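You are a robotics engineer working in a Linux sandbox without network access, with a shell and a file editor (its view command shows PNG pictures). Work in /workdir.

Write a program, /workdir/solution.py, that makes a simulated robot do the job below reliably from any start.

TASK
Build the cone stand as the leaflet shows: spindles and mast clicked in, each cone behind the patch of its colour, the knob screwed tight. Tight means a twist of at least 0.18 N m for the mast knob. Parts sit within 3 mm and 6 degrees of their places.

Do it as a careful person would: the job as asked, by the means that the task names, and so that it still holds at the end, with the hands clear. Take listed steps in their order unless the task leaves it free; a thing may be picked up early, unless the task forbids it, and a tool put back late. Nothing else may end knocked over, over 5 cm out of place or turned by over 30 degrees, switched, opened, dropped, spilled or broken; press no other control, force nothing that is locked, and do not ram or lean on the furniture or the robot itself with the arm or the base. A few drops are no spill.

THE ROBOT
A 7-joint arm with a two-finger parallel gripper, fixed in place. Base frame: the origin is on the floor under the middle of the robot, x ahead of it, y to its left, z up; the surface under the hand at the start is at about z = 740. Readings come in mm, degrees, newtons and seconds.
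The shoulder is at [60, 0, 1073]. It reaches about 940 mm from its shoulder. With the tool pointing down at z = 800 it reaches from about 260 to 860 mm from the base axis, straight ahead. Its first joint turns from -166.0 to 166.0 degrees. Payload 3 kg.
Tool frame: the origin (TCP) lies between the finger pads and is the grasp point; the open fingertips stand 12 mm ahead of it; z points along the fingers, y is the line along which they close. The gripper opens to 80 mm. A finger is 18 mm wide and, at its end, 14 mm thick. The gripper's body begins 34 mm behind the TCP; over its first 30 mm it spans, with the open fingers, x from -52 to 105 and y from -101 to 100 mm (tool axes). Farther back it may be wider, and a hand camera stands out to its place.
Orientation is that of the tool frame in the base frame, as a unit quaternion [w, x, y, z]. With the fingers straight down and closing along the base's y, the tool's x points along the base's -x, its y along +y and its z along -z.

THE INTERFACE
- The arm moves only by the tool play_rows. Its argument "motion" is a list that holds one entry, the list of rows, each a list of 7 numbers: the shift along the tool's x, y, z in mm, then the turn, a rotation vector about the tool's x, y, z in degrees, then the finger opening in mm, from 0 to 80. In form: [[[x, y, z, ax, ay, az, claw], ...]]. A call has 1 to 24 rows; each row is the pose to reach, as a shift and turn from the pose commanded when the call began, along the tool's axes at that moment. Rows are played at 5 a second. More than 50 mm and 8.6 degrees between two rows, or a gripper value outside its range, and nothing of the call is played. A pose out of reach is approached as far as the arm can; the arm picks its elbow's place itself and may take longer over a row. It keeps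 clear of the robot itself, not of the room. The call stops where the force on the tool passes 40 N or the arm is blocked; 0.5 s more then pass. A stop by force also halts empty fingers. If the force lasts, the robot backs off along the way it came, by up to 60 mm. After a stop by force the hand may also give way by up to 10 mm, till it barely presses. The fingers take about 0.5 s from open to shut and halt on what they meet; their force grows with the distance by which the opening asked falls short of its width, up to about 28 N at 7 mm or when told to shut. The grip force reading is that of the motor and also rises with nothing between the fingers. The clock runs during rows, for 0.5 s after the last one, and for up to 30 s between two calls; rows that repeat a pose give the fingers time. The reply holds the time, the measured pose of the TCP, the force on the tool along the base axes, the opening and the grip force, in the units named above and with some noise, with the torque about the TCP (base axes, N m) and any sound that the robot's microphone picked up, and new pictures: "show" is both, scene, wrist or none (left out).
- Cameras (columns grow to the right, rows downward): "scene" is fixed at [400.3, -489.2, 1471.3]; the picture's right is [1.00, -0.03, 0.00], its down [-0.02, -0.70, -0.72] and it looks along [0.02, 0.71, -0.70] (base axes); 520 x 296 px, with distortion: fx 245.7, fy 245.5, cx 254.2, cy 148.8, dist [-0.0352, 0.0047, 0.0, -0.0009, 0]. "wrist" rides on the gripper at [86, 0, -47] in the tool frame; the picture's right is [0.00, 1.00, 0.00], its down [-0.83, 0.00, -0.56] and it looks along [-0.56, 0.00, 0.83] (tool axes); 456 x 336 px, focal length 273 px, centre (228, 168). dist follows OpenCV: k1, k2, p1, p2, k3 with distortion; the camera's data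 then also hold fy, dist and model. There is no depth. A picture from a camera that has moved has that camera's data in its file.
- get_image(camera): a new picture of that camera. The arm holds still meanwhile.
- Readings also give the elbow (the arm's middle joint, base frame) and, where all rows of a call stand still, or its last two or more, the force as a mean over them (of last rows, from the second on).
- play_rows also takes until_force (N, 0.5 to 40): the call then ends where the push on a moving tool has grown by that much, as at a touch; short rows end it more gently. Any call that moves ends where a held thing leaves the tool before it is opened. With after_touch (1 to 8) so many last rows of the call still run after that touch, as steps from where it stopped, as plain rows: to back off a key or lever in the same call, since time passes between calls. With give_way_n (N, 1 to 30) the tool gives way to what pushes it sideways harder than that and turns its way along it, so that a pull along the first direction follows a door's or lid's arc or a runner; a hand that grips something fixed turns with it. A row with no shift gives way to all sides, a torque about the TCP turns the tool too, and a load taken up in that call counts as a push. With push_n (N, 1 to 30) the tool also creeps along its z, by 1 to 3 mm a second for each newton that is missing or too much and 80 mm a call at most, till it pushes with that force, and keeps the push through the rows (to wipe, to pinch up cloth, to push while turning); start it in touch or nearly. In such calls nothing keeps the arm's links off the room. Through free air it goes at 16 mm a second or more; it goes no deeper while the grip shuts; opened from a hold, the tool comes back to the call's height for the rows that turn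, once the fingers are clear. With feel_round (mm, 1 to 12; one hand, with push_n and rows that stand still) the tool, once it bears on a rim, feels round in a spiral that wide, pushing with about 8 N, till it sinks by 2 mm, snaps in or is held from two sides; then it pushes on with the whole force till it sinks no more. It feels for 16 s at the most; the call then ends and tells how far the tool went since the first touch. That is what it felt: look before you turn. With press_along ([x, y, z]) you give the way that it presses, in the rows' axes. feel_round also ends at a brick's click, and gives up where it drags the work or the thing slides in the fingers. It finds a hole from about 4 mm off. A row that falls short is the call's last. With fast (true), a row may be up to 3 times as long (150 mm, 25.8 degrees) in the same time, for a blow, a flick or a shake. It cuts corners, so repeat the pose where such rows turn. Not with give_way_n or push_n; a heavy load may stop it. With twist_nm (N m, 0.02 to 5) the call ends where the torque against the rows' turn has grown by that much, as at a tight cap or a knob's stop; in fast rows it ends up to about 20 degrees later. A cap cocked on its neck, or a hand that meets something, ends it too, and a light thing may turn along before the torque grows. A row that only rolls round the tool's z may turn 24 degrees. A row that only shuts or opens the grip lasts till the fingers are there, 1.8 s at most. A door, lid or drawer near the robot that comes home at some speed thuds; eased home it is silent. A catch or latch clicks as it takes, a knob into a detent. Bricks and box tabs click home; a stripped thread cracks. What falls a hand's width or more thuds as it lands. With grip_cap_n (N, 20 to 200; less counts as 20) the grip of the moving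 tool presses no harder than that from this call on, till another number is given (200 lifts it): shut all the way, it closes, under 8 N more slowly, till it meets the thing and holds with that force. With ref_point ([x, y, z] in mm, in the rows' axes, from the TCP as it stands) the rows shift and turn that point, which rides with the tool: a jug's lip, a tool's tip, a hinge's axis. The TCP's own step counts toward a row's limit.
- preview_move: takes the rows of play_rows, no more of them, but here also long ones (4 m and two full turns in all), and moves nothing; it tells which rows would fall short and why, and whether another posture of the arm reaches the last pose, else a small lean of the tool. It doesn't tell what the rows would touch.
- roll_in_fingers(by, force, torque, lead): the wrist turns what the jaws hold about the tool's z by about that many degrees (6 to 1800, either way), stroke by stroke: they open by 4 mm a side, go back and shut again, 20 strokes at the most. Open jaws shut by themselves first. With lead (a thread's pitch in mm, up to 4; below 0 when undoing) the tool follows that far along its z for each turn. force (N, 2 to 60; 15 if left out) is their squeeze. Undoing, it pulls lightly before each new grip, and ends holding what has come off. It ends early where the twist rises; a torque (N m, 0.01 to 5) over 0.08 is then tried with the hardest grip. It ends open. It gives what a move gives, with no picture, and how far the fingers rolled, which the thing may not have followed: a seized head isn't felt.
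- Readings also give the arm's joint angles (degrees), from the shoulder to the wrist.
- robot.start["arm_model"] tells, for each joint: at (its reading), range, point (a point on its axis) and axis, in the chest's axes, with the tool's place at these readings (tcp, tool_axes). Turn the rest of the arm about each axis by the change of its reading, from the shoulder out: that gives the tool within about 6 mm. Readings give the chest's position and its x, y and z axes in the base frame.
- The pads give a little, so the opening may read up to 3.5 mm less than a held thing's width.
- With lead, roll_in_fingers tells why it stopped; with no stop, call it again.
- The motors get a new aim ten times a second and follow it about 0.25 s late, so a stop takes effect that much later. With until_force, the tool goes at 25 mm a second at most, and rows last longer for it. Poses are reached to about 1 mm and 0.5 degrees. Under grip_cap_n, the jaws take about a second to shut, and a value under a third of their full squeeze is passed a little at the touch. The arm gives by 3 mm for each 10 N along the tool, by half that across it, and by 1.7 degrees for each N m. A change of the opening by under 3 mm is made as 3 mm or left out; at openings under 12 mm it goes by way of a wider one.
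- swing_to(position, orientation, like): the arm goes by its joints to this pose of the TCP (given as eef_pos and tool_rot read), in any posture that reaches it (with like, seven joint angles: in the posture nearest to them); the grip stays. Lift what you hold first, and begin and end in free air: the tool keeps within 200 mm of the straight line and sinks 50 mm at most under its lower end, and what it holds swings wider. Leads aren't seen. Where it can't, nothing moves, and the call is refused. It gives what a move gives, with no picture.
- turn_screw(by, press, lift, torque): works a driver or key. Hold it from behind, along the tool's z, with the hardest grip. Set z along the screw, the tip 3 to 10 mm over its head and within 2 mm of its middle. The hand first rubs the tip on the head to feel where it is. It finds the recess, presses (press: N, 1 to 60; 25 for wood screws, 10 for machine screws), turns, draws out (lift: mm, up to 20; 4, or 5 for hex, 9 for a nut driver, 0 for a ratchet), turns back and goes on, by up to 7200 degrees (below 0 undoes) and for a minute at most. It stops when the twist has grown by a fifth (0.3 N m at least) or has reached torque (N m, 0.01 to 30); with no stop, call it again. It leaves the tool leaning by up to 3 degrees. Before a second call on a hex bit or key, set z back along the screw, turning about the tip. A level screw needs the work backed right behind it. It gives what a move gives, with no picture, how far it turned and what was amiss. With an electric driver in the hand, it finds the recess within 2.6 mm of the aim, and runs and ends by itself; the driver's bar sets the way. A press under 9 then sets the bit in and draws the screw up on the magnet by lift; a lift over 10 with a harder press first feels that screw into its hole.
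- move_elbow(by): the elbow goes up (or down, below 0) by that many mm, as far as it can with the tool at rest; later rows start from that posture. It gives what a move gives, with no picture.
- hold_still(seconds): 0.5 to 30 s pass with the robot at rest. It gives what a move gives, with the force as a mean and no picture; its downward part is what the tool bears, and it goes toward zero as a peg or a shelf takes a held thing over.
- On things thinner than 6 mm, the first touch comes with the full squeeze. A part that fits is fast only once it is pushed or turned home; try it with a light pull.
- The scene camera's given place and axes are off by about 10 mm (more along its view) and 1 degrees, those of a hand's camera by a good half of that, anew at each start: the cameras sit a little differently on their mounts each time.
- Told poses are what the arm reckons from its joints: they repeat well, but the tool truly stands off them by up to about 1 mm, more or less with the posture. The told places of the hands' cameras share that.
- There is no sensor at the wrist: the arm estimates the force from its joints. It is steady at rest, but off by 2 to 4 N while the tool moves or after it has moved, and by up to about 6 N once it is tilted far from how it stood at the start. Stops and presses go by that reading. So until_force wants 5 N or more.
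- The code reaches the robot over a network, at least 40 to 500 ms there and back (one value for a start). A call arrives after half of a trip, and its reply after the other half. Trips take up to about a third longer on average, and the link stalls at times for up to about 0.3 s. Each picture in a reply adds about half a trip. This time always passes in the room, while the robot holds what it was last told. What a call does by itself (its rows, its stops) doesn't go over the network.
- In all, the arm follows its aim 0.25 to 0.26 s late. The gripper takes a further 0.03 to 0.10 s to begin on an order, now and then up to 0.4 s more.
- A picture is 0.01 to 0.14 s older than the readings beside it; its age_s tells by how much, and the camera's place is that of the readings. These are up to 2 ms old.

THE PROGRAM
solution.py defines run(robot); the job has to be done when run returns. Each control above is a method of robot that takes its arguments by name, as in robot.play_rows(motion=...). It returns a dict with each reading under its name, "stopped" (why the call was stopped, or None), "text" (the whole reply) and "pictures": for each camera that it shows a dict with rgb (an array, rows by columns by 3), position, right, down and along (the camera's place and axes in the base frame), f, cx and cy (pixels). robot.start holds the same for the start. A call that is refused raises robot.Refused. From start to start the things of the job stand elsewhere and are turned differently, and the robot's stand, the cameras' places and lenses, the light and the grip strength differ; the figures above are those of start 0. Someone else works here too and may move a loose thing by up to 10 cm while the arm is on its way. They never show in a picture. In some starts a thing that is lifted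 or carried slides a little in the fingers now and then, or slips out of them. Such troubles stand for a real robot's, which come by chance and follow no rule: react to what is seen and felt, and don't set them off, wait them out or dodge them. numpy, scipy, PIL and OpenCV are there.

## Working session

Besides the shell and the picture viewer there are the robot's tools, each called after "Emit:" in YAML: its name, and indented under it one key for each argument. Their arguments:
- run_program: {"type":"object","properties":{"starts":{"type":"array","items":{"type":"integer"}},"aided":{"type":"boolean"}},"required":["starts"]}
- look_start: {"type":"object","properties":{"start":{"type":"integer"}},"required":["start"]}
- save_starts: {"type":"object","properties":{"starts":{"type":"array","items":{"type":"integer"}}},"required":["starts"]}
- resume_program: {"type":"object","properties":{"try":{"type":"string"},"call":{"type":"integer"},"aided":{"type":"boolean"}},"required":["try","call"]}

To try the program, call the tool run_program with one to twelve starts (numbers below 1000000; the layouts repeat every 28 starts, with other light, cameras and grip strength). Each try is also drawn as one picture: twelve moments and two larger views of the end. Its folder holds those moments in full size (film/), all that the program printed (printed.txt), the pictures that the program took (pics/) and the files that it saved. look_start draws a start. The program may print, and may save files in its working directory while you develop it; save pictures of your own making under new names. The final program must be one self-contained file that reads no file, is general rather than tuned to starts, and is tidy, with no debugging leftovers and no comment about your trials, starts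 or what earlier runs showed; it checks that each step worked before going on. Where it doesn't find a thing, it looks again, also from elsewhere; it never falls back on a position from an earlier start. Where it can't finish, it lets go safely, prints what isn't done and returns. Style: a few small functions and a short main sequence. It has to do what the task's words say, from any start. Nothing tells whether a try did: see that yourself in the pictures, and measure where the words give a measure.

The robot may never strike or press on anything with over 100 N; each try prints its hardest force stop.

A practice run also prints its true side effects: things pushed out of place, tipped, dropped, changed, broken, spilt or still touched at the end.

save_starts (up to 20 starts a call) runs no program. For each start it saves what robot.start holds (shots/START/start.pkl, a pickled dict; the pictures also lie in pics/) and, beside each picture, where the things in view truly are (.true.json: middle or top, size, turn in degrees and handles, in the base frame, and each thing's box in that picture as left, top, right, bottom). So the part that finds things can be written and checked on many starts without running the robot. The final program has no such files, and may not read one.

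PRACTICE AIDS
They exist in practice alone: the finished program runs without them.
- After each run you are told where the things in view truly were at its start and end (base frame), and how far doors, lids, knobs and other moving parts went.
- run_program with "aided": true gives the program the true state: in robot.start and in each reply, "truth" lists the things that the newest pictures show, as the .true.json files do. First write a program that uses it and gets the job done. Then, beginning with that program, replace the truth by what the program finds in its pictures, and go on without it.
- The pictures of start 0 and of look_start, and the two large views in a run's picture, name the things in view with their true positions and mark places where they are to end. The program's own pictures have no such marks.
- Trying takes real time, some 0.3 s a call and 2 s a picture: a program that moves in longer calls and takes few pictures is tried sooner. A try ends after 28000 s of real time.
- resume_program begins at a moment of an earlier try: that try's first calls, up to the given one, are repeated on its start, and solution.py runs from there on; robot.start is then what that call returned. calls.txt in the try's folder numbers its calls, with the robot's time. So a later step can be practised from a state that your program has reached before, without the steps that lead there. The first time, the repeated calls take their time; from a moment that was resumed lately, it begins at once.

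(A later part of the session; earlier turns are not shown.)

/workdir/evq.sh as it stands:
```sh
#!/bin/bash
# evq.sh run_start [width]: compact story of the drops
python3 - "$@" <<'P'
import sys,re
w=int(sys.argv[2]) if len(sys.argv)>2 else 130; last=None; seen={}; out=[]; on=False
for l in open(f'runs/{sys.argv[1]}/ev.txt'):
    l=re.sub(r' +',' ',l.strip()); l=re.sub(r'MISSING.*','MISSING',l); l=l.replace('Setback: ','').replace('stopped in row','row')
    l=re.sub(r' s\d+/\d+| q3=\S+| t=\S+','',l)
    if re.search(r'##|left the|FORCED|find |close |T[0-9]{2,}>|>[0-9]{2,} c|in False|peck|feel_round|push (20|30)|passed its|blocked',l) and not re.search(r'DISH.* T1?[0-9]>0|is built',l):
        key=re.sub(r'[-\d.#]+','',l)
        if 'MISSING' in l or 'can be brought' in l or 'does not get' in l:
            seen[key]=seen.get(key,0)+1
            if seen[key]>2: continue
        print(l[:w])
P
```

Emit:
run_program:
  starts: [56,57,58,61,62,64,65,68,71,74,76,78]
  aided: true

```text
start 56: the program ran to its end; ended at 1553 s after 668 calls; force stops 0; side effects: none; picture: runs/025_start56/film.png
truly, at the start (base frame, mm): cone stand base middle [694.0, 280.0, 760.0], turned -127.0 degrees; cone dish middle [314.0, 363.0, 752.0], turned -44.0 degrees; cone holder middle [427.0, 385.0, 765.0], turned -51.0 degrees; overlock cone middle [779.0, 80.0, 798.0], turned -144.0 degrees; cone dish middle [360.0, 251.0, 752.0], turned 133.0 degrees; cone holder middle [438.0, 489.0, 765.0], turned -173.0 degrees; overlock cone middle [729.0, 3.0, 798.0], turned 145.0 degrees; cone dish middle [346.0, 445.0, 752.0], turned 21.0 degrees; cone holder middle [389.0, 320.0, 765.0], turned 53.0 degrees; overlock cone middle [870.0, 31.0, 798.0],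 turned -37.0 degrees; cone dish middle [468.0, 336.0, 752.0], turned -147.0 degrees; cone holder middle [525.0, 395.0, 765.0], turned -44.0 degrees; overlock cone middle [805.0, -61.0, 798.0], turned 65.0 degrees; thread guide bar middle [896.0, -58.0, 754.0], turned 53.0 degrees; spindle middle [449.0, 559.0, 788.0], turned -44.0 degrees; spindle middle [489.0, 520.0, 788.0], turned -44.0 degrees
truly, at the end (base frame, mm): cone stand base middle [694.0, 280.0, 760.0], turned -127.0 degrees; cone dish middle [622.0, 186.0, 774.0], turned -69.0 degrees; overlock cone middle [764.0, 375.0, 823.0], turned -114.0 degrees; cone dish middle [664.0, 241.0, 774.0], turned 154.0 degrees; overlock cone middle [722.0, 318.0, 823.0], turned 174.0 degrees; cone dish middle [723.0, 318.0, 774.0], turned -13.0 degrees; overlock cone middle [665.0, 243.0, 823.0], turned -39.0 degrees; cone dish middle [765.0, 374.0, 774.0], turned 169.0 degrees; overlock cone middle [624.0, 186.0, 823.0], turned 94.0 degrees; thread guide bar middle [694.0, 280.0, 925.0], turned 53.0 degrees; square mast middle [694.0, 280.0, 846.0], turned 53.0 degrees; mast knob middle [694.0, 280.0, 942.0], turned -9.0 degrees; spindle board middle [423.0, 411.0, 755.0], turned -44.0 degrees; cone board middle [824.0, -4.0, 758.0], turned -37.0 degrees
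The cone stand is built.

start 57: the program ran to its end; ended at 4282 s after 1888 calls; force stops 0; side effects: creel spindle on the floor; picture: runs/025_start57/film.png
truly, at the start (base frame, mm): cone stand base middle [607.0, 258.0, 760.0], turned -118.0 degrees; cone dish middle [211.0, 527.0, 750.0], turned 40.0 degrees; cone holder middle [412.0, 550.0, 765.0], turned -139.0 degrees; overlock cone middle [743.0, 153.0, 798.0], turned -43.0 degrees; cone dish middle [255.0, 357.0, 752.0], turned 101.0 degrees; cone holder middle [360.0, 535.0, 765.0], turned -132.0 degrees; overlock cone middle [675.0, 80.0, 798.0], turned -43.0 degrees; cone dish middle [299.0, 504.0, 752.0], turned -45.0 degrees; cone holder middle [242.0, 463.0, 765.0], turned -150.0 degrees; overlock cone middle [809.0, 92.0, 798.0], turned -43.0 degrees; cone dish middle [382.0, 350.0, 750.0], turned 45.0 degrees; cone holder middle [467.0, 488.0, 765.0], turned -7.0 degrees; overlock cone middle [756.0, 30.0, 798.0], turned 82.0 degrees; thread guide bar middle [827.0, 0.0, 754.0], turned 47.0 degrees; spindle middle [455.0, 557.0, 788.0], turned -45.0 degrees; spindle middle [494.0, 517.0, 788.0], turned -45.0 degrees
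truly, at the end (base frame, mm): cone stand base middle [607.0, 258.0, 760.0], turned -118.0 degrees; cone dish middle [211.0, 527.0, 750.0], turned 40.0 degrees; overlock cone middle [662.0, 362.0, 823.0], turned -9.0 degrees; cone dish middle [585.0, 215.0, 774.0], turned -65.0 degrees; overlock cone middle [631.0, 302.0, 823.0], turned -9.0 degrees; cone dish middle [630.0, 301.0, 774.0], turned -132.0 degrees; cone holder middle [243.0, 463.0, 765.0], turned -150.0 degrees; overlock cone middle [585.0, 215.0, 823.0], turned -33.0 degrees; cone dish middle [662.0, 362.0, 774.0], turned -13.0 degrees; overlock cone middle [756.0, 29.0, 798.0], turned 82.0 degrees; thread guide bar middle [827.0, 0.0, 754.0], turned 47.0 degrees; spindle middle [453.0, -6.0, 4.0], turned -103.0 degrees; square mast middle [646.0, 262.0, 775.0], turned -122.0 degrees; mast knob middle [659.0, -5.0, 758.0], turned -43.0 degrees
GAVE UP [('spindle', 118)]
GAVE UP [('mast', 0)]
Stopped: too many setbacks. Not done: spindle, mast, guide bar, knob

start 58: the program ran to its end; ended at 1536 s after 718 calls; force stops 0; side effects: none; picture: runs/025_start58/film.png
truly, at the start (base frame, mm): cone stand base middle [740.0, 224.0, 760.0], turned 49.0 degrees; cone dish middle [264.0, 413.0, 752.0], turned 27.0 degrees; cone holder middle [381.0, 521.0, 765.0], turned -44.0 degrees; overlock cone middle [809.0, 103.0, 798.0], turned -43.0 degrees; cone dish middle [335.0, 310.0, 752.0], turned 149.0 degrees; cone holder middle [421.0, 482.0, 765.0], turned -44.0 degrees; overlock cone middle [741.0, 30.0, 798.0], turned -43.0 degrees; cone dish middle [352.0, 435.0, 752.0], turned -44.0 degrees; cone holder middle [525.0, 183.0, 757.0], turned -30.0 degrees; overlock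 cone middle [875.0, 41.0, 798.0], turned -43.0 degrees; cone dish middle [432.0, 343.0, 752.0], turned 87.0 degrees; cone holder middle [501.0, 404.0, 765.0], turned -44.0 degrees; overlock cone middle [806.0, -32.0, 798.0], turned -43.0 degrees; thread guide bar middle [838.0, -92.0, 754.0], turned 51.0 degrees; spindle middle [547.0, 450.0, 788.0], turned -44.0 degrees; square mast middle [892.0, 125.0, 840.0], turned -43.0 degrees
truly, at the end (base frame, mm): cone stand base middle [740.0, 224.0, 760.0], turned 49.0 degrees; cone dish middle [663.0, 134.0, 774.0], turned -6.0 degrees; overlock cone middle [663.0, 134.0, 823.0], turned 4.0 degrees; cone dish middle [772.0, 260.0, 774.0], turned 113.0 degrees; overlock cone middle [709.0, 188.0, 823.0], turned -24.0 degrees; cone dish middle [709.0, 188.0, 774.0], turned -22.0 degrees; overlock cone middle [773.0, 261.0, 823.0], turned -67.0 degrees; cone holder middle [772.0, 260.0, 790.0], turned -61.0 degrees; overlock cone middle [818.0, 314.0, 823.0], turned -81.0 degrees; thread guide bar middle [740.0, 224.0, 925.0], turned 49.0 degrees; spindle middle [771.0, 260.0, 794.0], turned -71.0 degrees; square mast middle [740.0, 224.0, 846.0], turned -41.0 degrees; mast knob middle [740.0, 224.0, 942.0], turned -152.0 degrees; cone board middle [826.0, 11.0, 758.0], turned -43.0 degrees
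The cone stand is built.

start 61: the program ran to its end; ended at 3766 s after 1423 calls; force stops 1, the hardest at 40 N; side effects: none; picture: runs/025_start61/film.png
truly, at the start (base frame, mm): cone stand base middle [712.0, 182.0, 760.0], turned 9.0 degrees; cone dish middle [303.0, 308.0, 751.0], turned -70.0 degrees; cone holder middle [527.0, 424.0, 765.0], turned -26.0 degrees; overlock cone middle [849.0, 66.0, 798.0], turned 155.0 degrees; cone dish middle [401.0, 235.0, 752.0], turned -152.0 degrees; cone holder middle [473.0, 446.0, 765.0], turned -51.0 degrees; overlock cone middle [776.0, -11.0, 798.0], turned 30.0 degrees; cone dish middle [352.0, 425.0, 752.0], turned -171.0 degrees; cone holder middle [483.0, 282.0, 765.0], turned 173.0 degrees; overlock cone middle [893.0, -5.0, 798.0], turned 96.0 degrees; cone dish middle [456.0, 337.0, 752.0], turned -51.0 degrees; cone holder middle [544.0, 359.0, 765.0], turned -51.0 degrees; overlock cone middle [852.0, -81.0, 798.0], turned -45.0 degrees; thread guide bar middle [937.0, -103.0, 754.0], turned 45.0 degrees; spindle middle [488.0, 530.0, 788.0], turned -51.0 degrees; spindle middle [523.0, 487.0, 788.0], turned -51.0 degrees
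truly, at the end (base frame, mm): cone stand base middle [712.0, 182.0, 760.0], turned 9.0 degrees; cone dish middle [595.0, 165.0, 774.0], turned -32.0 degrees; overlock cone middle [596.0, 165.0, 823.0], turned -172.0 degrees; cone dish middle [759.0, 190.0, 774.0], turned 174.0 degrees; overlock cone middle [664.0, 176.0, 823.0], turned 58.0 degrees; cone dish middle [664.0, 175.0, 774.0], turned 130.0 degrees; overlock cone middle [760.0, 190.0, 823.0], turned 8.0 degrees; cone dish middle [829.0, 200.0, 774.0], turned -41.0 degrees; overlock cone middle [830.0, 201.0, 823.0], turned -26.0 degrees; thread guide bar middle [712.0, 183.0, 925.0], turned 8.0 degrees; square mast middle [712.0, 182.0, 846.0], turned 9.0 degrees; mast knob middle [687.0, 437.0, 750.0], turned 19.0 degrees
GAVE UP [('knob', 0)]
Stopped: too many setbacks. Not done: knob

start 62: the program ran to its end; ended at 3566 s after 1269 calls; force stops 0; side effects: none; picture: runs/025_start62/film.png
truly, at the start (base frame, mm): cone stand base middle [604.0, 392.0, 760.0], turned -32.0 degrees; cone dish middle [226.0, 555.0, 752.0], turned 165.0 degrees; cone holder middle [270.0, 622.0, 765.0], turned 94.0 degrees; overlock cone middle [788.0, 265.0, 798.0], turned -45.0 degrees; cone dish middle [349.0, 435.0, 752.0], turned -129.0 degrees; cone holder middle [469.0, 637.0, 765.0], turned 14.0 degrees; overlock cone middle [718.0, 195.0, 798.0], turned -45.0 degrees; cone dish middle [336.0, 565.0, 752.0], turned 32.0 degrees; cone holder middle [358.0, 691.0, 765.0], turned 42.0 degrees; overlock cone middle [852.0, 202.0, 798.0], turned -45.0 degrees; cone dish middle [422.0, 513.0, 752.0], turned 120.0 degrees; cone holder middle [492.0, 576.0, 765.0], turned -45.0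 degrees; overlock cone middle [794.0, 128.0, 798.0], turned -2.0 degrees; thread guide bar middle [866.0, 110.0, 754.0], turned 45.0 degrees; spindle middle [418.0, 740.0, 788.0], turned -45.0 degrees; spindle middle [458.0, 701.0, 788.0], turned -45.0 degrees
truly, at the end (base frame, mm): cone stand base middle [604.0, 392.0, 760.0], turned -32.0 degrees; cone dish middle [226.0, 555.0, 752.0], turned 165.0 degrees; cone holder middle [270.0, 622.0, 765.0], turned 94.0 degrees; overlock cone middle [788.0, 265.0, 798.0], turned -45.0 degrees; cone dish middle [645.0, 366.0, 774.0], turned -137.0 degrees; overlock cone middle [564.0, 418.0, 823.0], turned -22.0 degrees; cone dish middle [564.0, 417.0, 774.0], turned -1.0 degrees; overlock cone middle [647.0, 367.0, 823.0], turned -88.0 degrees; cone dish middle [704.0, 329.0, 774.0], turned 42.0 degrees; overlock cone middle [704.0, 329.0, 823.0], turned 12.0 degrees; thread guide bar middle [866.0, 110.0, 754.0], turned 45.0 degrees; square mast middle [743.0, 387.0, 750.0], turned 135.0 degrees; mast knob middle [698.0, 111.0, 758.0], turned -45.0 degrees
GAVE UP [('spindle', -118)]
GAVE UP [('mast', 0)]
Stopped: too many setbacks. Not done: spindle, mast, guide bar, knob

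start 64: the program ran to its end; ended at 2916 s after 1468 calls; force stops 0; side effects: creel knob on the floor; picture: runs/025_start64/film.png
truly, at the start (base frame, mm): cone stand base middle [369.0, 584.0, 760.0], turned 91.0 degrees; cone dish middle [-69.0, 437.0, 752.0], turned -4.0 degrees; cone holder middle [-103.0, 677.0, 765.0], turned 88.0 degrees; overlock cone middle [515.0, 644.0, 798.0], turned 3.0 degrees; cone dish middle [25.0, 432.0, 752.0], turned 151.0 degrees; cone holder middle [-9.0, 594.0, 765.0], turned -123.0 degrees; overlock cone middle [521.0, 544.0, 798.0], turned 3.0 degrees; cone dish middle [-97.0, 579.0, 752.0], turned 12.0 degrees; cone holder middle [1.0, 544.0, 765.0], turned -91.0 degrees; overlock cone middle [605.0, 648.0, 798.0], turned 3.0 degrees; cone dish middle [150.0, 511.0, 744.0], turned -100.0 degrees; cone holder middle [60.0, 582.0, 765.0], turned -152.0 degrees; overlock cone middle [610.0, 549.0, 798.0], turned 3.0 degrees; thread guide bar middle [683.0, 597.0, 754.0], turned 93.0 degrees; spindle middle [-90.0, 715.0, 788.0], turned -1.0 degrees; spindle middle [-34.0, 715.0, 788.0], turned -1.0 degrees
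truly, at the end (base frame, mm): cone stand base middle [368.0, 584.0, 760.0], turned 91.0 degrees; overlock cone middle [372.0, 466.0, 823.0], turned 12.0 degrees; cone dish middle [367.0, 632.0, 774.0], turned 170.0 degrees; overlock cone middle [370.0, 537.0, 823.0], turned 13.0 degrees; cone dish middle [371.0, 466.0, 774.0], turned -21.0 degrees; overlock cone middle [369.0, 633.0, 823.0], turned -21.0 degrees; overlock cone middle [365.0, 702.0, 823.0], turned 36.0 degrees; thread guide bar middle [368.0, 584.0, 925.0], turned 91.0 degrees; mast knob middle [243.0, 275.0, 10.0], turned -147.0 degrees
GAVE UP [('knob', 0)]
Stopped: too many setbacks. Not done: knob

start 65: the program ran to its end; ended at 2355 s after 1034 calls; force stops 0; side effects: none; picture: runs/025_start65/film.png
truly, at the start (base frame, mm): cone stand base middle [674.0, 301.0, 760.0], turned 73.0 degrees; cone dish middle [247.0, 441.0, 752.0], turned -4.0 degrees; cone holder middle [303.0, 526.0, 765.0], turned -19.0 degrees; overlock cone middle [764.0, 123.0, 798.0], turned -45.0 degrees; cone dish middle [333.0, 276.0, 751.0], turned -89.0 degrees; cone holder middle [435.0, 349.0, 765.0], turned 161.0 degrees; overlock cone middle [693.0, 53.0, 798.0], turned -45.0 degrees; cone dish middle [419.0, 508.0, 752.0], turned -4.0 degrees; cone holder middle [358.0, 553.0, 765.0], turned 91.0 degrees; overlock cone middle [827.0, 60.0, 798.0], turned -45.0 degrees; cone dish middle [398.0, 405.0, 752.0], turned -45.0 degrees; cone holder middle [356.0, 451.0, 765.0], turned -34.0 degrees; overlock cone middle [757.0, -11.0, 798.0], turned -45.0 degrees; thread guide bar middle [841.0, -32.0, 754.0], turned 45.0 degrees; spindle middle [411.0, 600.0, 788.0], turned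 -45.0 degrees; spindle middle [450.0, 561.0, 788.0], turned -45.0 degrees
truly, at the end (base frame, mm): cone stand base middle [674.0, 301.0, 760.0], turned 73.0 degrees; cone dish middle [640.0, 188.0, 774.0], turned 6.0 degrees; overlock cone middle [641.0, 188.0, 823.0], turned -32.0 degrees; cone dish middle [660.0, 255.0, 774.0], turned -104.0 degrees; overlock cone middle [661.0, 254.0, 823.0], turned -65.0 degrees; cone dish middle [688.0, 346.0, 774.0], turned -114.0 degrees; overlock cone middle [689.0, 347.0, 823.0], turned -32.0 degrees; cone dish middle [709.0, 413.0, 774.0], turned -69.0 degrees; overlock cone middle [709.0, 414.0, 823.0], turned -10.0 degrees; thread guide bar middle [674.0, 301.0, 925.0], turned 73.0 degrees; square mast middle [674.0, 301.0, 846.0], turned -107.0 degrees; mast knob middle [674.0, 301.0, 942.0], turned 149.0 degrees; cone board middle [778.0, 32.0, 758.0], turned -45.0 degrees
The cone stand is built.

start 68: the program ran to its end; ended at 1938 s after 755 calls; force stops 0; side effects: none; picture: runs/025_start68/film.png
truly, at the start (base frame, mm): cone stand base middle [573.0, 140.0, 760.0], turned 91.0 degrees; cone dish middle [255.0, 329.0, 752.0], turned -53.0 degrees; cone holder middle [403.0, 260.0, 765.0], turned 22.0 degrees; overlock cone middle [775.0, 42.0, 798.0], turned -47.0 degrees; cone dish middle [324.0, 276.0, 752.0], turned -51.0 degrees; cone holder middle [398.0, 425.0, 765.0], turned 51.0 degrees; overlock cone middle [701.0, -26.0, 798.0], turned -47.0 degrees; cone dish middle [317.0, 424.0, 752.0], turned -155.0 degrees; cone holder middle [442.0, 378.0, 765.0], turned 122.0 degrees; overlock cone middle [836.0, -24.0, 798.0], turned -47.0 degrees; cone dish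 middle [393.0, 331.0, 752.0], turned -51.0 degrees; cone holder middle [481.0, 353.0, 765.0], turned -51.0 degrees; overlock cone middle [762.0, -92.0, 798.0], turned -47.0 degrees; thread guide bar middle [846.0, -116.0, 754.0], turned 43.0 degrees; spindle middle [425.0, 524.0, 788.0], turned -51.0 degrees; spindle middle [460.0, 481.0, 788.0], turned -51.0 degrees
truly, at the end (base frame, mm): cone stand base middle [573.0, 140.0, 760.0], turned 90.0 degrees; cone dish middle [573.0, 91.0, 774.0], turned -95.0 degrees; overlock cone middle [775.0, 42.0, 798.0], turned -47.0 degrees; cone dish middle [573.0, 187.0, 774.0], turned -113.0 degrees; cone holder middle [398.0, 425.0, 765.0], turned 51.0 degrees; overlock cone middle [574.0, 92.0, 823.0], turned -23.0 degrees; cone dish middle [317.0, 424.0, 752.0], turned -155.0 degrees; overlock cone middle [573.0, 187.0, 823.0], turned -41.0 degrees; cone dish middle [571.0, 257.0, 774.0], turned -54.0 degrees; overlock cone middle [572.0, 258.0, 823.0], turned -12.0 degrees; thread guide bar middle [573.0, 139.0, 925.0], turned 90.0 degrees; spindle middle [555.0, 317.0, 744.0], turned 56.0 degrees; square mast middle [573.0, 140.0, 846.0], turned -89.0 degrees; mast knob middle [573.0, 140.0, 942.0], turned 2.0 degrees; cone board middle [785.0, -50.0, 758.0], turned -47.0 degrees; spindle board middle [381.0, 380.0, 755.0], turned -51.0 degrees
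GAVE UP [('spindle', -118)]
The cone stand is built.

start 71: the program ran to its end; ended at 4418 s after 1948 calls; force stops 0; side effects: creel knob on the floor; picture: runs/025_start71/film.png
truly, at the start (base frame, mm): cone stand base middle [655.0, 90.0, 760.0], turned -137.0 degrees; cone dish middle [274.0, 317.0, 752.0], turned -126.0 degrees; cone holder middle [360.0, 427.0, 765.0], turned -141.0 degrees; overlock cone middle [816.0, 8.0, 798.0], turned -41.0 degrees; cone dish middle [322.0, 225.0, 752.0], turned -108.0 degrees; cone holder middle [410.0, 445.0, 765.0], turned -153.0 degrees; overlock cone middle [750.0, -67.0, 798.0], turned -41.0 degrees; cone dish middle [369.0, 356.0, 752.0], turned 109.0 degrees; cone holder middle [463.0, 375.0, 765.0], turned -107.0 degrees; overlock cone middle [883.0, -51.0, 798.0], turned -41.0 degrees; cone dish middle [463.0, 269.0, 752.0], turned -10.0 degrees; cone holder middle [519.0, 312.0, 765.0], turned -52.0 degrees; overlock cone middle [818.0, -126.0, 798.0], turned -41.0 degrees; thread guide bar middle [904.0, -142.0, 754.0], turned 49.0 degrees; spindle middle [468.0, 485.0, 788.0], turned -52.0 degrees; spindle middle [502.0, 441.0, 788.0], turned -52.0 degrees
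truly, at the end (base frame, mm): cone stand base middle [655.0, 90.0, 760.0], turned -137.0 degrees; cone dish middle [274.0, 317.0, 752.0], turned -126.0 degrees; cone holder middle [360.0, 427.0, 765.0], turned -141.0 degrees; overlock cone middle [742.0, 171.0, 823.0], turned -27.0 degrees; cone dish middle [691.0, 122.0, 774.0], turned -134.0 degrees; overlock cone middle [690.0, 123.0, 823.0], turned -27.0 degrees; cone dish middle [620.0, 57.0, 774.0], turned 53.0 degrees; overlock cone middle [621.0, 57.0, 823.0], turned -41.0 degrees; cone dish middle [741.0, 171.0, 774.0], turned -77.0 degrees; overlock cone middle [818.0, -126.0, 798.0], turned -41.0 degrees; thread guide bar middle [655.0, 90.0, 925.0], turned 47.0 degrees; spindle middle [504.0, 464.0, 797.0], turned -53.0 degrees; square mast middle [655.0, 90.0, 846.0], turned 43.0 degrees; mast knob middle [210.0, -153.0, 10.0], turned 174.0 degrees
GAVE UP [('spindle', 118)]
GAVE UP [('knob', 0)]
Stopped: too many setbacks. Not done: spindle, knob

start 74: the program ran to its end; ended at 1517 s after 740 calls; force stops 0; side effects: none; picture: runs/025_start74/film.png
truly, at the start (base frame, mm): cone stand base middle [704.0, 267.0, 760.0], turned -128.0 degrees; cone dish middle [258.0, 389.0, 752.0], turned 126.0 degrees; cone holder middle [401.0, 514.0, 765.0], turned -94.0 degrees; overlock cone middle [795.0, 103.0, 798.0], turned -22.0 degrees; cone dish middle [377.0, 288.0, 752.0], turned 27.0 degrees; cone holder middle [296.0, 450.0, 765.0], turned -122.0 degrees; overlock cone middle [729.0, 46.0, 798.0], turned -50.0 degrees; cone dish middle [352.0, 427.0, 752.0], turned -39.0 degrees; cone holder middle [527.0, 351.0, 752.0], turned -140.0 degrees; overlock cone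 middle [855.0, 41.0, 798.0], turned 97.0 degrees; cone dish middle [421.0, 370.0, 752.0], turned -39.0 degrees; cone holder middle [453.0, 316.0, 765.0], turned -43.0 degrees; overlock cone middle [788.0, -22.0, 798.0], turned -50.0 degrees; thread guide bar middle [870.0, -51.0, 754.0], turned 40.0 degrees; spindle middle [415.0, 566.0, 788.0], turned -39.0 degrees; spindle middle [459.0, 530.0, 788.0], turned -39.0 degrees
truly, at the end (base frame, mm): cone stand base middle [704.0, 267.0, 760.0], turned -129.0 degrees; cone dish middle [630.0, 174.0, 774.0], turned 86.0 degrees; overlock cone middle [777.0, 360.0, 823.0], turned 23.0 degrees; cone dish middle [734.0, 304.0, 774.0], turned 64.0 degrees; overlock cone middle [733.0, 305.0, 823.0], turned -32.0 degrees; cone dish middle [674.0, 230.0, 774.0], turned -92.0 degrees; overlock cone middle [674.0, 230.0, 823.0], turned 119.0 degrees; cone dish middle [777.0, 359.0, 774.0], turned 7.0 degrees; overlock cone middle [630.0, 175.0, 823.0], turned -21.0 degrees; thread guide bar middle [704.0, 267.0, 925.0], turned 51.0 degrees; square mast middle [704.0, 267.0, 846.0], turned -39.0 degrees; mast knob middle [704.0, 267.0, 942.0], turned -45.0 degrees; cone board middle [812.0, 18.0, 758.0], turned -50.0 degrees
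The cone stand is built.

start 76: the program ran to its end; ended at 1735 s after 860 calls; force stops 0; side effects: none; picture: runs/025_start76/film.png
truly, at the start (base frame, mm): cone stand base middle [592.0, 268.0, 760.0], turned 35.0 degrees; cone dish middle [181.0, 465.0, 752.0], turned 127.0 degrees; cone holder middle [245.0, 541.0, 765.0], turned -124.0 degrees; overlock cone middle [724.0, 154.0, 798.0], turned -40.0 degrees; cone dish middle [307.0, 613.0, 752.0], turned -141.0 degrees; cone holder middle [379.0, 571.0, 765.0], turned 169.0 degrees; overlock cone middle [659.0, 78.0, 798.0], turned -40.0 degrees; cone dish middle [291.0, 485.0, 752.0], turned -118.0 degrees; cone holder middle [482.0, 474.0, 765.0], turned -129.0 degrees; overlock cone middle [792.0, 95.0, 798.0], turned -40.0 degrees; cone dish middle [363.0, 441.0, 752.0], turned -45.0 degrees; cone holder middle [417.0, 358.0, 752.0], turned 38.0 degrees; overlock cone middle [728.0, 19.0, 798.0], turned -40.0 degrees; thread guide bar middle [814.0, 5.0, 754.0], turned 50.0 degrees; spindle middle [375.0, 636.0, 788.0], turned -45.0 degrees; spindle middle [415.0, 596.0, 788.0], turned -45.0 degrees
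truly, at the end (base frame, mm): cone stand base middle [594.0, 268.0, 760.0], turned 35.0 degrees; cone dish middle [181.0, 465.0, 752.0], turned 127.0 degrees; cone holder middle [245.0, 541.0, 765.0], turned -124.0 degrees; overlock cone middle [724.0, 154.0, 798.0], turned -40.0 degrees; cone dish middle [307.0, 613.0, 752.0], turned -141.0 degrees; overlock cone middle [659.0, 78.0, 798.0], turned -40.0 degrees; cone dish middle [291.0, 485.0, 752.0], turned -118.0 degrees; overlock cone middle [792.0, 95.0, 798.0], turned -40.0 degrees; cone dish middle [363.0, 441.0, 752.0], turned -45.0 degrees; cone holder middle [417.0, 358.0, 752.0], turned 38.0 degrees; overlock cone middle [728.0, 19.0, 798.0], turned -40.0 degrees; thread guide bar middle [796.0, -16.0, 754.0], turned 50.0 degrees; spindle middle [554.0, 241.0, 794.0], turned -99.0 degrees; spindle middle [633.0, 296.0, 794.0], turned -66.0 degrees; spindle middle [447.0, 220.0, 758.0], turned -24.0 degrees; spindle middle [691.0, 335.0, 794.0], turned -59.0 degrees
GAVE UP [('spindle', -118)]
GAVE UP [('dish', 118), ('dish', 48), ('dish', -48)]
GAVE UP [('guide bar', 0)]
Stopped: too many setbacks. Not done: spindle, dish, dish, dish, guide bar, knob

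start 78: the program ran to its end; ended at 5185 s after 2169 calls; force stops 0; side effects: none; picture: runs/025_start78/film.png
truly, at the start (base frame, mm): cone stand base middle [762.0, 292.0, 760.0], turned 45.0 degrees; cone dish middle [297.0, 496.0, 752.0], turned 9.0 degrees; cone holder middle [373.0, 593.0, 765.0], turned -106.0 degrees; overlock cone middle [832.0, 206.0, 798.0], turned -132.0 degrees; cone dish middle [388.0, 436.0, 752.0], turned -50.0 degrees; cone holder middle [409.0, 539.0, 765.0], turned -74.0 degrees; overlock cone middle [779.0, 136.0, 798.0], turned -49.0 degrees; cone dish middle [453.0, 492.0, 752.0], turned -145.0 degrees; cone holder middle [507.0, 559.0, 765.0], turned -50.0 degrees; overlock cone middle [914.0, 134.0, 798.0], turned -49.0 degrees; cone dish middle [501.0, 345.0, 744.0], turned 158.0 degrees; cone holder middle [429.0, 611.0, 765.0], turned 100.0 degrees; overlock cone middle [838.0, 68.0, 798.0], turned -49.0 degrees; thread guide bar middle [921.0, 41.0, 754.0], turned 41.0 degrees; spindle middle [485.0, 686.0, 788.0], turned -50.0 degrees; spindle middle [521.0, 643.0, 788.0], turned -50.0 degrees
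truly, at the end (base frame, mm): cone stand base middle [763.0, 292.0, 760.0], turned 46.0 degrees; cone dish middle [680.0, 208.0, 774.0], turned 29.0 degrees; overlock cone middle [674.0, 203.0, 836.0], turned -157.0 degrees; cone dish middle [729.0, 257.0, 777.0], turned -172.0 degrees; overlock cone middle [733.0, 207.0, 784.0], turned -87.0 degrees; overlock cone middle [798.0, 328.0, 823.0], turned -32.0 degrees; cone dish middle [846.0, 376.0, 774.0], turned -154.0 degrees; cone holder middle [730.0, 259.0, 798.0], turned -21.0 degrees; overlock cone middle [846.0, 377.0, 823.0], turned -63.0 degrees; thread guide bar middle [922.0, 41.0, 754.0], turned 41.0 degrees; square mast middle [756.0, 326.0, 776.0], turned -164.0 degrees; mast knob middle [754.0, 54.0, 758.0], turned -49.0 degrees
GAVE UP [('cone', -48), ('cone', -118)]
GAVE UP [('mast', 0)]
Stopped: too many setbacks. Not done: cone, cone, mast, guide bar, knob
```

```bash
cd /workdir && cp -r src src_v3g; for s in 76 68; do echo "=== $s"; ./evq.sh 025_start$s 140 | head -48; done
```

```text
=== 76
[100] FORCED DROP [631.1 296.2 860.5]
[115] ## the spindle is not where it was.
[128] find spindle #35 ['[679.6 316.2 758.2] T90 true[ 0.4 0.8 -0.2] T90']
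[139] close spindle #39 q0.83 [679.4 316.6 758.8] T90
[139] SPINDLE at[679.4 316.6 758.8] T90>90 c15.7 lean25/25 r695/50>414/27 d0 tw-40
[142] ## the spindle has shifted.
[155] SPINDLE at[679.2 316.6 758.6] T90>90 c17.8 lean25/25 r695/50>414/27 d0 tw-40
[158] ## the spindle has shifted.
[172] SPINDLE at[679.2 316.5 758.7] T90>90 c17.7 lean20/20 r695/50>414/27 d0 tw-40
[180] ## the spindle is not where it was.
[193] find spindle #54 ['[679.8 320.4 758.5] T90 true[ 1.2 -0.4 -0.5] T90']
[203] close spindle #58 q0.83 [680. 319.8 759.3] T90
[203] SPINDLE at[680. 319.8 759.3] T90>90 c23.7 lean55/55 r695/113>421/124 d6 tw20
[282] SPINDLE at[308.5 361. 757.9] T90>0 c15.8 lean35/55 r422/124>475/56 d0 tw0
[313] peck (0, 1) 15.2
[319] peck (0, -1) 14.7
[325] peck (1, 0) 15.0
[331] peck (-1, 0) 14.9
[337] peck (1, 1) 14.7
[341] peck (1, -1) 14.7
[347] peck (-1, -1) 14.8
[351] peck (-1, 1) 14.8
[357] peck (0, 2) 14.8
[362] peck (0, -2) 14.6
[366] peck (2, 0) 14.6
[372] peck (-2, 0) 14.8
[372] in False [ 3.4 -0.5 14.8] [0.5, -2.8, 0.3]
[389] peck (0, 1) 13.5
[395] peck (0, -1) 13.6
[400] peck (1, 0) 13.5
[404] peck (-1, 0) 13.7
[409] peck (1, 1) -1.3
[426] ## the spindle is not where it was.
[439] find spindle #84 ['[446.8 220.1 758.5] T90 true[ 0.2 -0.1 -0.5] T90']
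[449] close spindle #88 q0.89 [446.8 219.4 758.7] T90
[449] SPINDLE at[446.8 219.4 758.7] T90>0 c11.0 lean20/70 r422/39>476/114 d0 tw0
[473] ## the arm does not get there.
[491] ## the arm does not get there.
[499] ## GAVE UP [('spindle', -118)]
[596] ## GAVE UP [('dish', 118), ('dish', 48), ('dish', -48)]
[854] ## GAVE UP [('guide bar', 0)]
[856] ## Stopped: too many setbacks. Not done: spindle, dish, dish, dish, guide bar, knob
=== 68
[92] FORCED DROP [538.2 348.8 860.3]
[93] ## the spindle is not where it was.
[105] find spindle #28 ['[531. 344.4 751.6] T78 ']
[115] close spindle #32 q0.94 [531. 344.4 751.4] T80
[163] PUSH ASIDE ## [557.4 350.2 762.1] [524. 344. 762.1] [608.3 35.2 762.1 -84.7 -0. -0. ]
[180] find spindle #42 ['[510. 333.1 752.1] T76 ']
[180] find holder #42 ['[475. 348.5 765.6] T0 true[ 0. 0.5 -0.6] T0']
[190] close spindle #46 q0.86 [509.8 333.7 751.7] T77
[190] PUSH ASIDE ## [488.7 316.8 762.1] [503.1 329.2 762.1] [533.1 36.5 762.1 64.4 0. -0. ]
[206] find spindle #50 ['[518.5 338.6 751.1] T77 ']
[218] close spindle #54 q0.93 [518.8 338.4 751.5] T77
[218] PUSH ASIDE ## [539.4 350.8 762.1] [522.8 341.6 762.1] [594. 36.2 762.1 22.6 0. -0. ]
[234] find spindle #58 ['[512.9 332. 750.6] T76 ']
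[234] find holder #58 ['[468.5 343.1 765.6] T0 true[-0.5 0.9 -0.6] T0']
[245] close spindle #62 q0.84 [512.9 332. 751.5] T77
[245] PUSH ASIDE ## [500.4 315.1 762.1] [519.4 343.3 762.1] [541.5 35.6 762.1 -69.4 -0. -0. ]
[264] find spindle #66 ['[533. 353.6 751.4] T75 ']
[274] close spindle #70 q0.95 [533.7 353.8 750.9] T77
[274] PUSH ASIDE ## [482.7 387.1 762.1] [498.6 376.7 762.1] [573.2 42.5 762.1 -15.6 -0. -0. ]
[291] find spindle #74 ['[544.9 345. 749.3] T78 ']
[303] close spindle #78 q0.96 [545.2 345. 749.1] T80
[303] PUSH ASIDE ## [497.5 378. 762.1] [513.1 367.2 762.1] [578.1 40.8 762.1 14.6 0. -0. ]
[318] find spindle #82 ['[557. 336.3 749.1] T78 ']
[329] close spindle #86 q0.95 [557.1 336.4 748. ] T82
[329] PUSH ASIDE ## [509.4 369.4 762.1] [525. 358.6 762.1] [581.8 39.4 762.1 15.9 0. -0. ]
[345] find spindle #90 ['[563.7 330.7 744.2] T90 ']
[355] close spindle #94 q0.94 [564.9 330.1 743.5] T90
[355] PUSH ASIDE ## [575.7 348.1 754.1] [565.2 332.3 754.1] [622.2 34. 754.1 112.3 0. 0. ]
[375] find spindle #98 ['[554.9 316.6 743.8] T90 ']
[385] close spindle #102 q0.86 [555.7 315.6 745.1] T90
[385] ## GAVE UP [('spindle', -118)]
[626] FORCED DROP [822.3 72.7 968.7]
[627] ## the mast is not where it was.
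[640] find mast #134 ['[858.3 58.5 840.2] T0 ']
[650] close mast #138 q0.86 [858.1 58.3 840.3] T0
```

```bash
cd /workdir && sed -n '/^\[282\]/,/^\[313\]/p; /^\[372\]/,/^\[426\]/p; /^\[449\]/,/^\[520\]/p' runs/025_start76/ev.txt | grep -v "peck\|touch" | sed 's/  */ /g' | cut -c1-190; echo; sed -n '/^\[596\]/,$p' runs/025_start76/ev.txt | grep -v "peck\|touch\|confirm base" | sed 's/  */ /g' | cut -c1-170 | head -24; cat shw.py
```

```text
[282] shows_seated spindle #71 q0.74 [-0. -0.3 -0.3] [ 0.1 0.1 -0. ] true[ 1.2 0.1 -0.3] T0
[282] SPINDLE t=680.2 at[308.5 361. 757.9] T90>0 c15.8 lean35/55 r422/124>475/56 s318/345 d0 tw0 q3=-23.8
[285] confirm spindle #72 q0.75 [ 0.1 0.2 -0.6] true[-0.6 0.9 -5.2] T90
[292] hand #73 q0.65/0.85 n24 [-5.7 -0.2 5.4 0.4 -1. -0.5] gap 6.7 true[1.5 0. 3. ] T90
[292] gap 6.7
[301] hand #74 q0.84/0.84 n1 [ 0. 0. 0. -0. 0. -0.] gap 6.7 true[ 58.7 39.8 -36.7] T0
[301] confirm base #74 q0.71 [1.6 0.9 0.8] [0. 0. 0.] true[-0.9 -1.4 -1.2] T0
[309] push 16 {} [-0.6 0.3 -1.3] F after [2.4, -2.5, 4.6] clicked False
[372] in False [ 3.4 -0.5 14.8] [0.5, -2.8, 0.3]
[375] elbow [-42.2, 48.9, 38.5, 125.2, -121.7, -30.6, 31.9] [-64.0, 45.3, 76.9, 120.3, -164.3, -32.8, 90.2]
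[378] hand #75 q0.86/0.86 n1 [ 0. 0. 0. -0. 0. -0.] gap 6.7 true[ 58.2 39.2 -38.2] T0
[378] confirm base #75 q0.76 [-0.4 -0.7 0.4] [0. 0. 0.] true[-0.6 -0.7 -1.6] T0
[383] push 16 {} [ 0.5 0.8 -0.5] F after [-0.5, -0.9, 3.3] clicked False
[409] in True [-1.9 -0.8 -1.3] [0.5, -2.7, -1.4]
[411] push 16 {} [ 0.5 0. -2.9] F after [0.0, -0.1, 5.9] clicked False
[414] shows_seated spindle #76 q0.20 [ 0.5 -0.2 -0.2] [ 0. -0.2 0. ] true[57. 39.6 -1.6] T0
[417] elbow [-48.4, 52.5, 46.2, 123.9, -134.7, -26.9, 43.4] [21.5, 6.9, 2.0, 98.1, -0.3, 75.1, -45.0]
[426] shows_seated spindle #80 q0.28 [-0.4 -0.5 -1.1] [-0.7 -0.1 0. ] true[-49.1 19. -36.7] T90
[449] close spindle #88 q0.89 [446.8 219.4 758.7] T90
[449] SPINDLE t=966.8 at[446.8 219.4 758.7] T90>0 c11.0 lean20/70 r422/39>476/114 s314/383 d0 tw0 q3=11.9
[452] confirm spindle #89 q0.75 [1.4 3.1 0.6] true[105.8 18.5 34.7] T0
[460] hand #90 q0.52/0.52 n1 [ 0. 0. 0. -0. 0. 0.] gap 6.8 true[107.9 21.5 -10.2] T0
[460] gap 6.8
[473] ## Setback: the arm does not get there.
[475] elbow [98.8, 59.9, -47.3, 120.6, 137.1, -33.0, -208.4] [99.6, 57.3, -48.5, 122.3, 135.4, -33.2, -208.7]
[479] hand #91 q0.59/0.59 n1 [ 0. 0. 0. -0. 0. 0.] gap 6.8 true[107.5 22.3 -10. ] T0
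[484] elbow [-23.6, 31.9, 54.6, 134.1, 130.5, -15.9, -176.0] [-49.0, 21.9, 78.6, 127.7, 163.6, -32.6, -207.6]
[491] ## Setback: the arm does not get there.
[499] ## Setback: the arm does not get there.
[499] ## GAVE UP [('spindle', -118)]
[507] DISH t=1046.4 at[362.1 440. 753.4] T0>0 c13.4 lean0/0 r534/82>713/52 s458/627 d30 tw0 q3=87.7
[509] elbow [-58.0, 20.5, 87.7, 128.9, 164.8, -32.5, -208.0] [-58.6, 20.5, 88.6, 128.9, 164.8, -32.7, -207.8]
[516] ## Setback: the arm does not get there.
[524] ## Setback: the arm does not get there.
[532] ## Setback: the arm does not get there.
[540] ## Setback: the arm does not get there.
[548] ## Setback: the arm does not get there.
[556] ## Setback: the arm does not get there.
[564] ## Setback: the arm does not get there.
[572] ## Setback: the arm does not get there.
[580] ## Setback: the arm does not get there.
[588] ## Setback: the arm does not get there.
[596] ## Setback: the arm does not get there.
[596] ## GAVE UP [('dish', 118), ('dish', 48), ('dish', -48)]
[604] MAST t=1135.2 at[805. 180.1 841.4] T0>0 c6.5 lean0/0 r766/36>596/8 s680/510 d0 tw0 q3=142.0
[606] elbow [-102.7, 26.6, 142.0, 128.7, 162.6, -33.0, -207.6] [28.9, 6.9, 3.3, 98.1, -0.4, 75.1, -44.6]
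[609] confirm mast #92 q0.88 [ 0. -0.3 0.1] [ 0. 0. -0.1] true[-0.1 0.2 -1.5] T0
[615] gap 12.1
[620] hand #93 q0.95/0.95 n1 [ 0. 0. 0. 0. 0. -0.] gap 12.1 true[ 1.3 0.8 -1.3] T1
[620] confirm base #93 q0.87 [-0.1 0.4 -0.1] [0. 0. 0.] true[ 0.5 0.2 -1.1] T0
[626] in True [0.5 0.3 1.3] [0.6, -1.1, 0.3]
[628] push 16 {} [ 1.3 0.6 -0.5] F after [0.6, -0.2, 8.3] clicked False
[629] None snap [593.6, 269.0, 909.3] F [-3.8, -3.4, 24.3] gap 12.1
[630] push 25 {} [-0.3 0.6 -1.5] F after [0.7, -1.2, 10.5] clicked True
[634] shows_seated mast #94 q0.86 [-0.1 0.3 0.2] [-0.3 0.4 -0.3] 
[634] GUIDE BAR t=1190.8 at[813.2 4.4 754.8] T0>0 c19.9 lean20/20 r692/56>677/58 s582/569 d0 tw0 q3=-6.8
[638] confirm guide bar #95 q0.93 [1. 1.6 0.2] [0. 0. 0.1] true[-0.3 -1. -0.9] T0
[642] gap 17.3
[645] hand #96 q0.71/0.71 n1 [ 0. 0. 0. -0. -0. -0.] gap 17.3 true[-0. -0.4 -0.8] T0
[658] confirm base #100 q0.82 [ 1. -0.4 -0. ] [ 0. 0. -0.2] true[ 0.5 0.6 -1. ] T0
[658] GUIDE BAR t=1248.8 at[795.2 -18. 755. ] T0>0 c15.3 lean0/0 r677/58>677/58 s597/598 d0 tw0 q3=10.3
[661] confirm guide bar #101 q0.91 [ 0.6 0.8 -0.1] [ 0. 0. -0.] true[ 0.2 0.2 -0.9] T0
[665] gap 17.3
[667] hand #102 q0.00/0.00 n1 [ 0. 0. 0. 0. 0. -0.] gap 17.3 true[ 0.1 -0.4 -0.7] T0
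[679] confirm base #106 q0.82 [-0.1 -0.1 0. ] [ 0. 0. -0.] true[ 0.6 0.8 -1. ] T0
[679] GUIDE BAR t=1304.7 at[795.4 -17.5 755.2] T0>0 c15.2 lean0/0 r677/58>677/58 s597/598 d0 tw0 q3=13.1
[682] confirm guide bar #107 q0.91 [ 0.8 0.9 -0. ] [ 0. -0. 0.] true[-0.2 -0.5 -1.2] T0
[689] gap 17.3
[692] hand #108 q0.00/0.00 n1 [ 0. 0. 0. 0. 0. -0.] gap 17.3 true[ 0.3 -0.5 -1.9] T1
[704] confirm base #112 q0.81 [-0.1 0.1 -0. ] [0. 0. 0.] true[ 0.6 0.7 -1. ] T0
[704] GUIDE BAR t=1364.6 at[795.7 -16.9 755.3] T0>0 c15.0 lean0/0 r678/58>677/58 s599/598 d0 tw0 q3=15.4
[707] confirm guide bar #113 q0.89 [ 0.7 0.7 -0.1] [-0. 0. -0.] true[-0.3 -0.8 -1.2] T0
[714] gap 17.3
[717] hand #114 q0.00/0.00 n1 [ 0. 0. 0. -0. 0. -0.] gap 17.3 true[-0.8 0.2 -1.1] T0
[731] confirm base #118 q0.82 [ 0.2 0. -0. ] [0. 0. 0.] true[ 0.4 0.6 -1. ] T0
[731] GUIDE BAR t=1427.0 at[794.4 -17.1 754.9] T0>0 c15.0 lean0/0 r677/58>678/58 s598/599 d0 tw0 q3=19.0
[734] confirm guide bar #119 q0.91 [0.6 0.8 0. ] [-0. 0. 0.] true[-0. -0.7 -0.9] T0
[741] gap 17.3
[742] hand #120 q0.00/0.00 n1 [ 0. 0. 0. 0. -0. 0.] gap 17.3 true[-0. -1. -1.8] T0
[755] confirm base #124 q0.81 [-0.1 -0.1 -0. ] [ 0. 0. -0.] true[ 0.5 0.7 -1. ] T0
[755] GUIDE BAR t=1487.5 at[794.6 -16.8 755.5] T0>0 c15.1 lean0/0 r678/59>679/58 s597/600 d0 tw0 q3=23.5
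[758] confirm guide bar #125 q0.91 [ 0.5 1.2 -0.1] [0. 0. 0.] true[-0.1 -0.4 -1.4] T0
[762] gap 17.3
[764] hand #126 q0.00/0.00 n1 [ 0. 0. 0. -0. -0. -0.] gap 17.3 true[ 0.5 -1. -1.5] T0
[776] confirm base #130 q0.81 [-0. -0. -0.] [ 0. 0. -0.] true[ 0.5 0.7 -1. ] T0
[776] GUIDE BAR t=1545.0 at[795.7 -17.3 755.3] T0>0 c15.0 lean0/0 r679/59>679/59 s600/600 d0 tw0 q3=25.9
[779] confirm guide bar #131 q0.90 [ 0.7 1.3 -0. ] [-0. -0. 0.1] true[-0.4 -1. -1.3] T0
[786] gap 17.3
[789] hand #132 q0.00/0.00 n1 [ 0. 0. 0. 0. 0. -0.] gap 17.3 true[-0.4 -1.4 -1.9] T1
[802] confirm base #136 q0.80 [-0.2 0.3 0. ] [0. 0. 0.] true[ 0.7 0.5 -1. ] T0
[802] GUIDE BAR t=1607.0 at[795.3 -18.2 755.5] T0>0 c15.1 lean0/0 r678/58>678/58 s598/599 d0 tw0 q3=28.4
[805] confirm guide bar #137 q0.91 [ 0.5 1. -0.1] [-0. 0. 0.1] true[ 0.2 -0.8 -1.4] T0
[811] gap 17.3
[813] hand #138 q0.00/0.00 n1 [0. 0. 0. 0. 0. 0.] gap 17.3 true[ 0.1 -0.8 -0.9] T0
[828] confirm base #142 q0.81 [ 0.1 -0.3 0. ] [ 0. 0. -0.] true[ 0.6 0.7 -1. ] T0
[828] GUIDE BAR t=1668.8 at[796.1 -17.7 755.5] T0>0 c14.9 lean0/0 r678/58>678/58 s599/599 d0 tw0 q3=29.8
[831] confirm guide bar #143 q0.91 [ 0.5 1.2 -0.1] [-0. 0. 0.] true[-0.6 -0.5 -1.4] T0
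[838] gap 17.3
[841] hand #144 q0.00/0.00 n1 [ 0. 0. 0. 0. 0. -0.] gap 17.3 true[ 0.4 -0.4 -0.8] T0
[854] confirm base #148 q0.84 [-0.2 0.1 0. ] [0. 0. 0.] true[ 0.8 0.7 -1. ] T0
[854] ## GAVE UP [('guide bar', 0)]
[856] ## Stopped: too many setbacks. Not done: spindle, dish, dish, dish, guide bar, knob
[858] end 1735.0 1314

[596] ## Setback: the arm does not get there.
[596] ## GAVE UP [('dish', 118), ('dish', 48), ('dish', -48)]
[604] MAST t=1135.2 at[805. 180.1 841.4] T0>0 c6.5 lean0/0 r766/36>596/8 s680/510 d0 tw0 q3=142.0
[606] elbow [-102.7, 26.6, 142.0, 128.7, 162.6, -33.0, -207.6] [28.9, 6.9, 3.3, 98.1, -0.4, 75.1, -44.6]
[609] confirm mast #92 q0.88 [ 0. -0.3 0.1] [ 0. 0. -0.1] true[-0.1 0.2 -1.5] T0
[615] gap 12.1
[620] hand #93 q0.95/0.95 n1 [ 0. 0. 0. 0. 0. -0.] gap 12.1 true[ 1.3 0.8 -1.3] T1
[626] in True [0.5 0.3 1.3] [0.6, -1.1, 0.3]
[628] push 16 {} [ 1.3 0.6 -0.5] F after [0.6, -0.2, 8.3] clicked False
[629] None snap [593.6, 269.0, 909.3] F [-3.8, -3.4, 24.3] gap 12.1
[630] push 25 {} [-0.3 0.6 -1.5] F after [0.7, -1.2, 10.5] clicked True
[634] shows_seated mast #94 q0.86 [-0.1 0.3 0.2] [-0.3 0.4 -0.3] 
[634] GUIDE BAR t=1190.8 at[813.2 4.4 754.8] T0>0 c19.9 lean20/20 r692/56>677/58 s582/569 d0 tw0 q3=-6.8
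[638] confirm guide bar #95 q0.93 [1. 1.6 0.2] [0. 0. 0.1] true[-0.3 -1. -0.9] T0
[642] gap 17.3
[645] hand #96 q0.71/0.71 n1 [ 0. 0. 0. -0. -0. -0.] gap 17.3 true[-0. -0.4 -0.8] T0
[658] GUIDE BAR t=1248.8 at[795.2 -18. 755. ] T0>0 c15.3 lean0/0 r677/58>677/58 s597/598 d0 tw0 q3=10.3
[661] confirm guide bar #101 q0.91 [ 0.6 0.8 -0.1] [ 0. 0. -0.] true[ 0.2 0.2 -0.9] T0
[665] gap 17.3
[667] hand #102 q0.00/0.00 n1 [ 0. 0. 0. 0. 0. -0.] gap 17.3 true[ 0.1 -0.4 -0.7] T0
[679] GUIDE BAR t=1304.7 at[795.4 -17.5 755.2] T0>0 c15.2 lean0/0 r677/58>677/58 s597/598 d0 tw0 q3=13.1
[682] confirm guide bar #107 q0.91 [ 0.8 0.9 -0. ] [ 0. -0. 0.] true[-0.2 -0.5 -1.2] T0
[689] gap 17.3
[692] hand #108 q0.00/0.00 n1 [ 0. 0. 0. 0. 0. -0.] gap 17.3 true[ 0.3 -0.5 -1.9] T1
from off import *
# shw.py cols scale run:idx ...
ims=[];C={}
for a in sys.argv[3:]:
    r,k=a.split(':'); r=r if '_' in r else '018_start'+r
    if r not in C: C={r:raw(r)}
    im=C[r][int(k)]['pic']['rgb'][:,:,::-1].copy(); cv2.putText(im,a[-7:],(4,16),0,.6,(0,0,255),2); ims.append(im)
mont(ims,'v/a.png',int(sys.argv[1]),float(sys.argv[2]))
```

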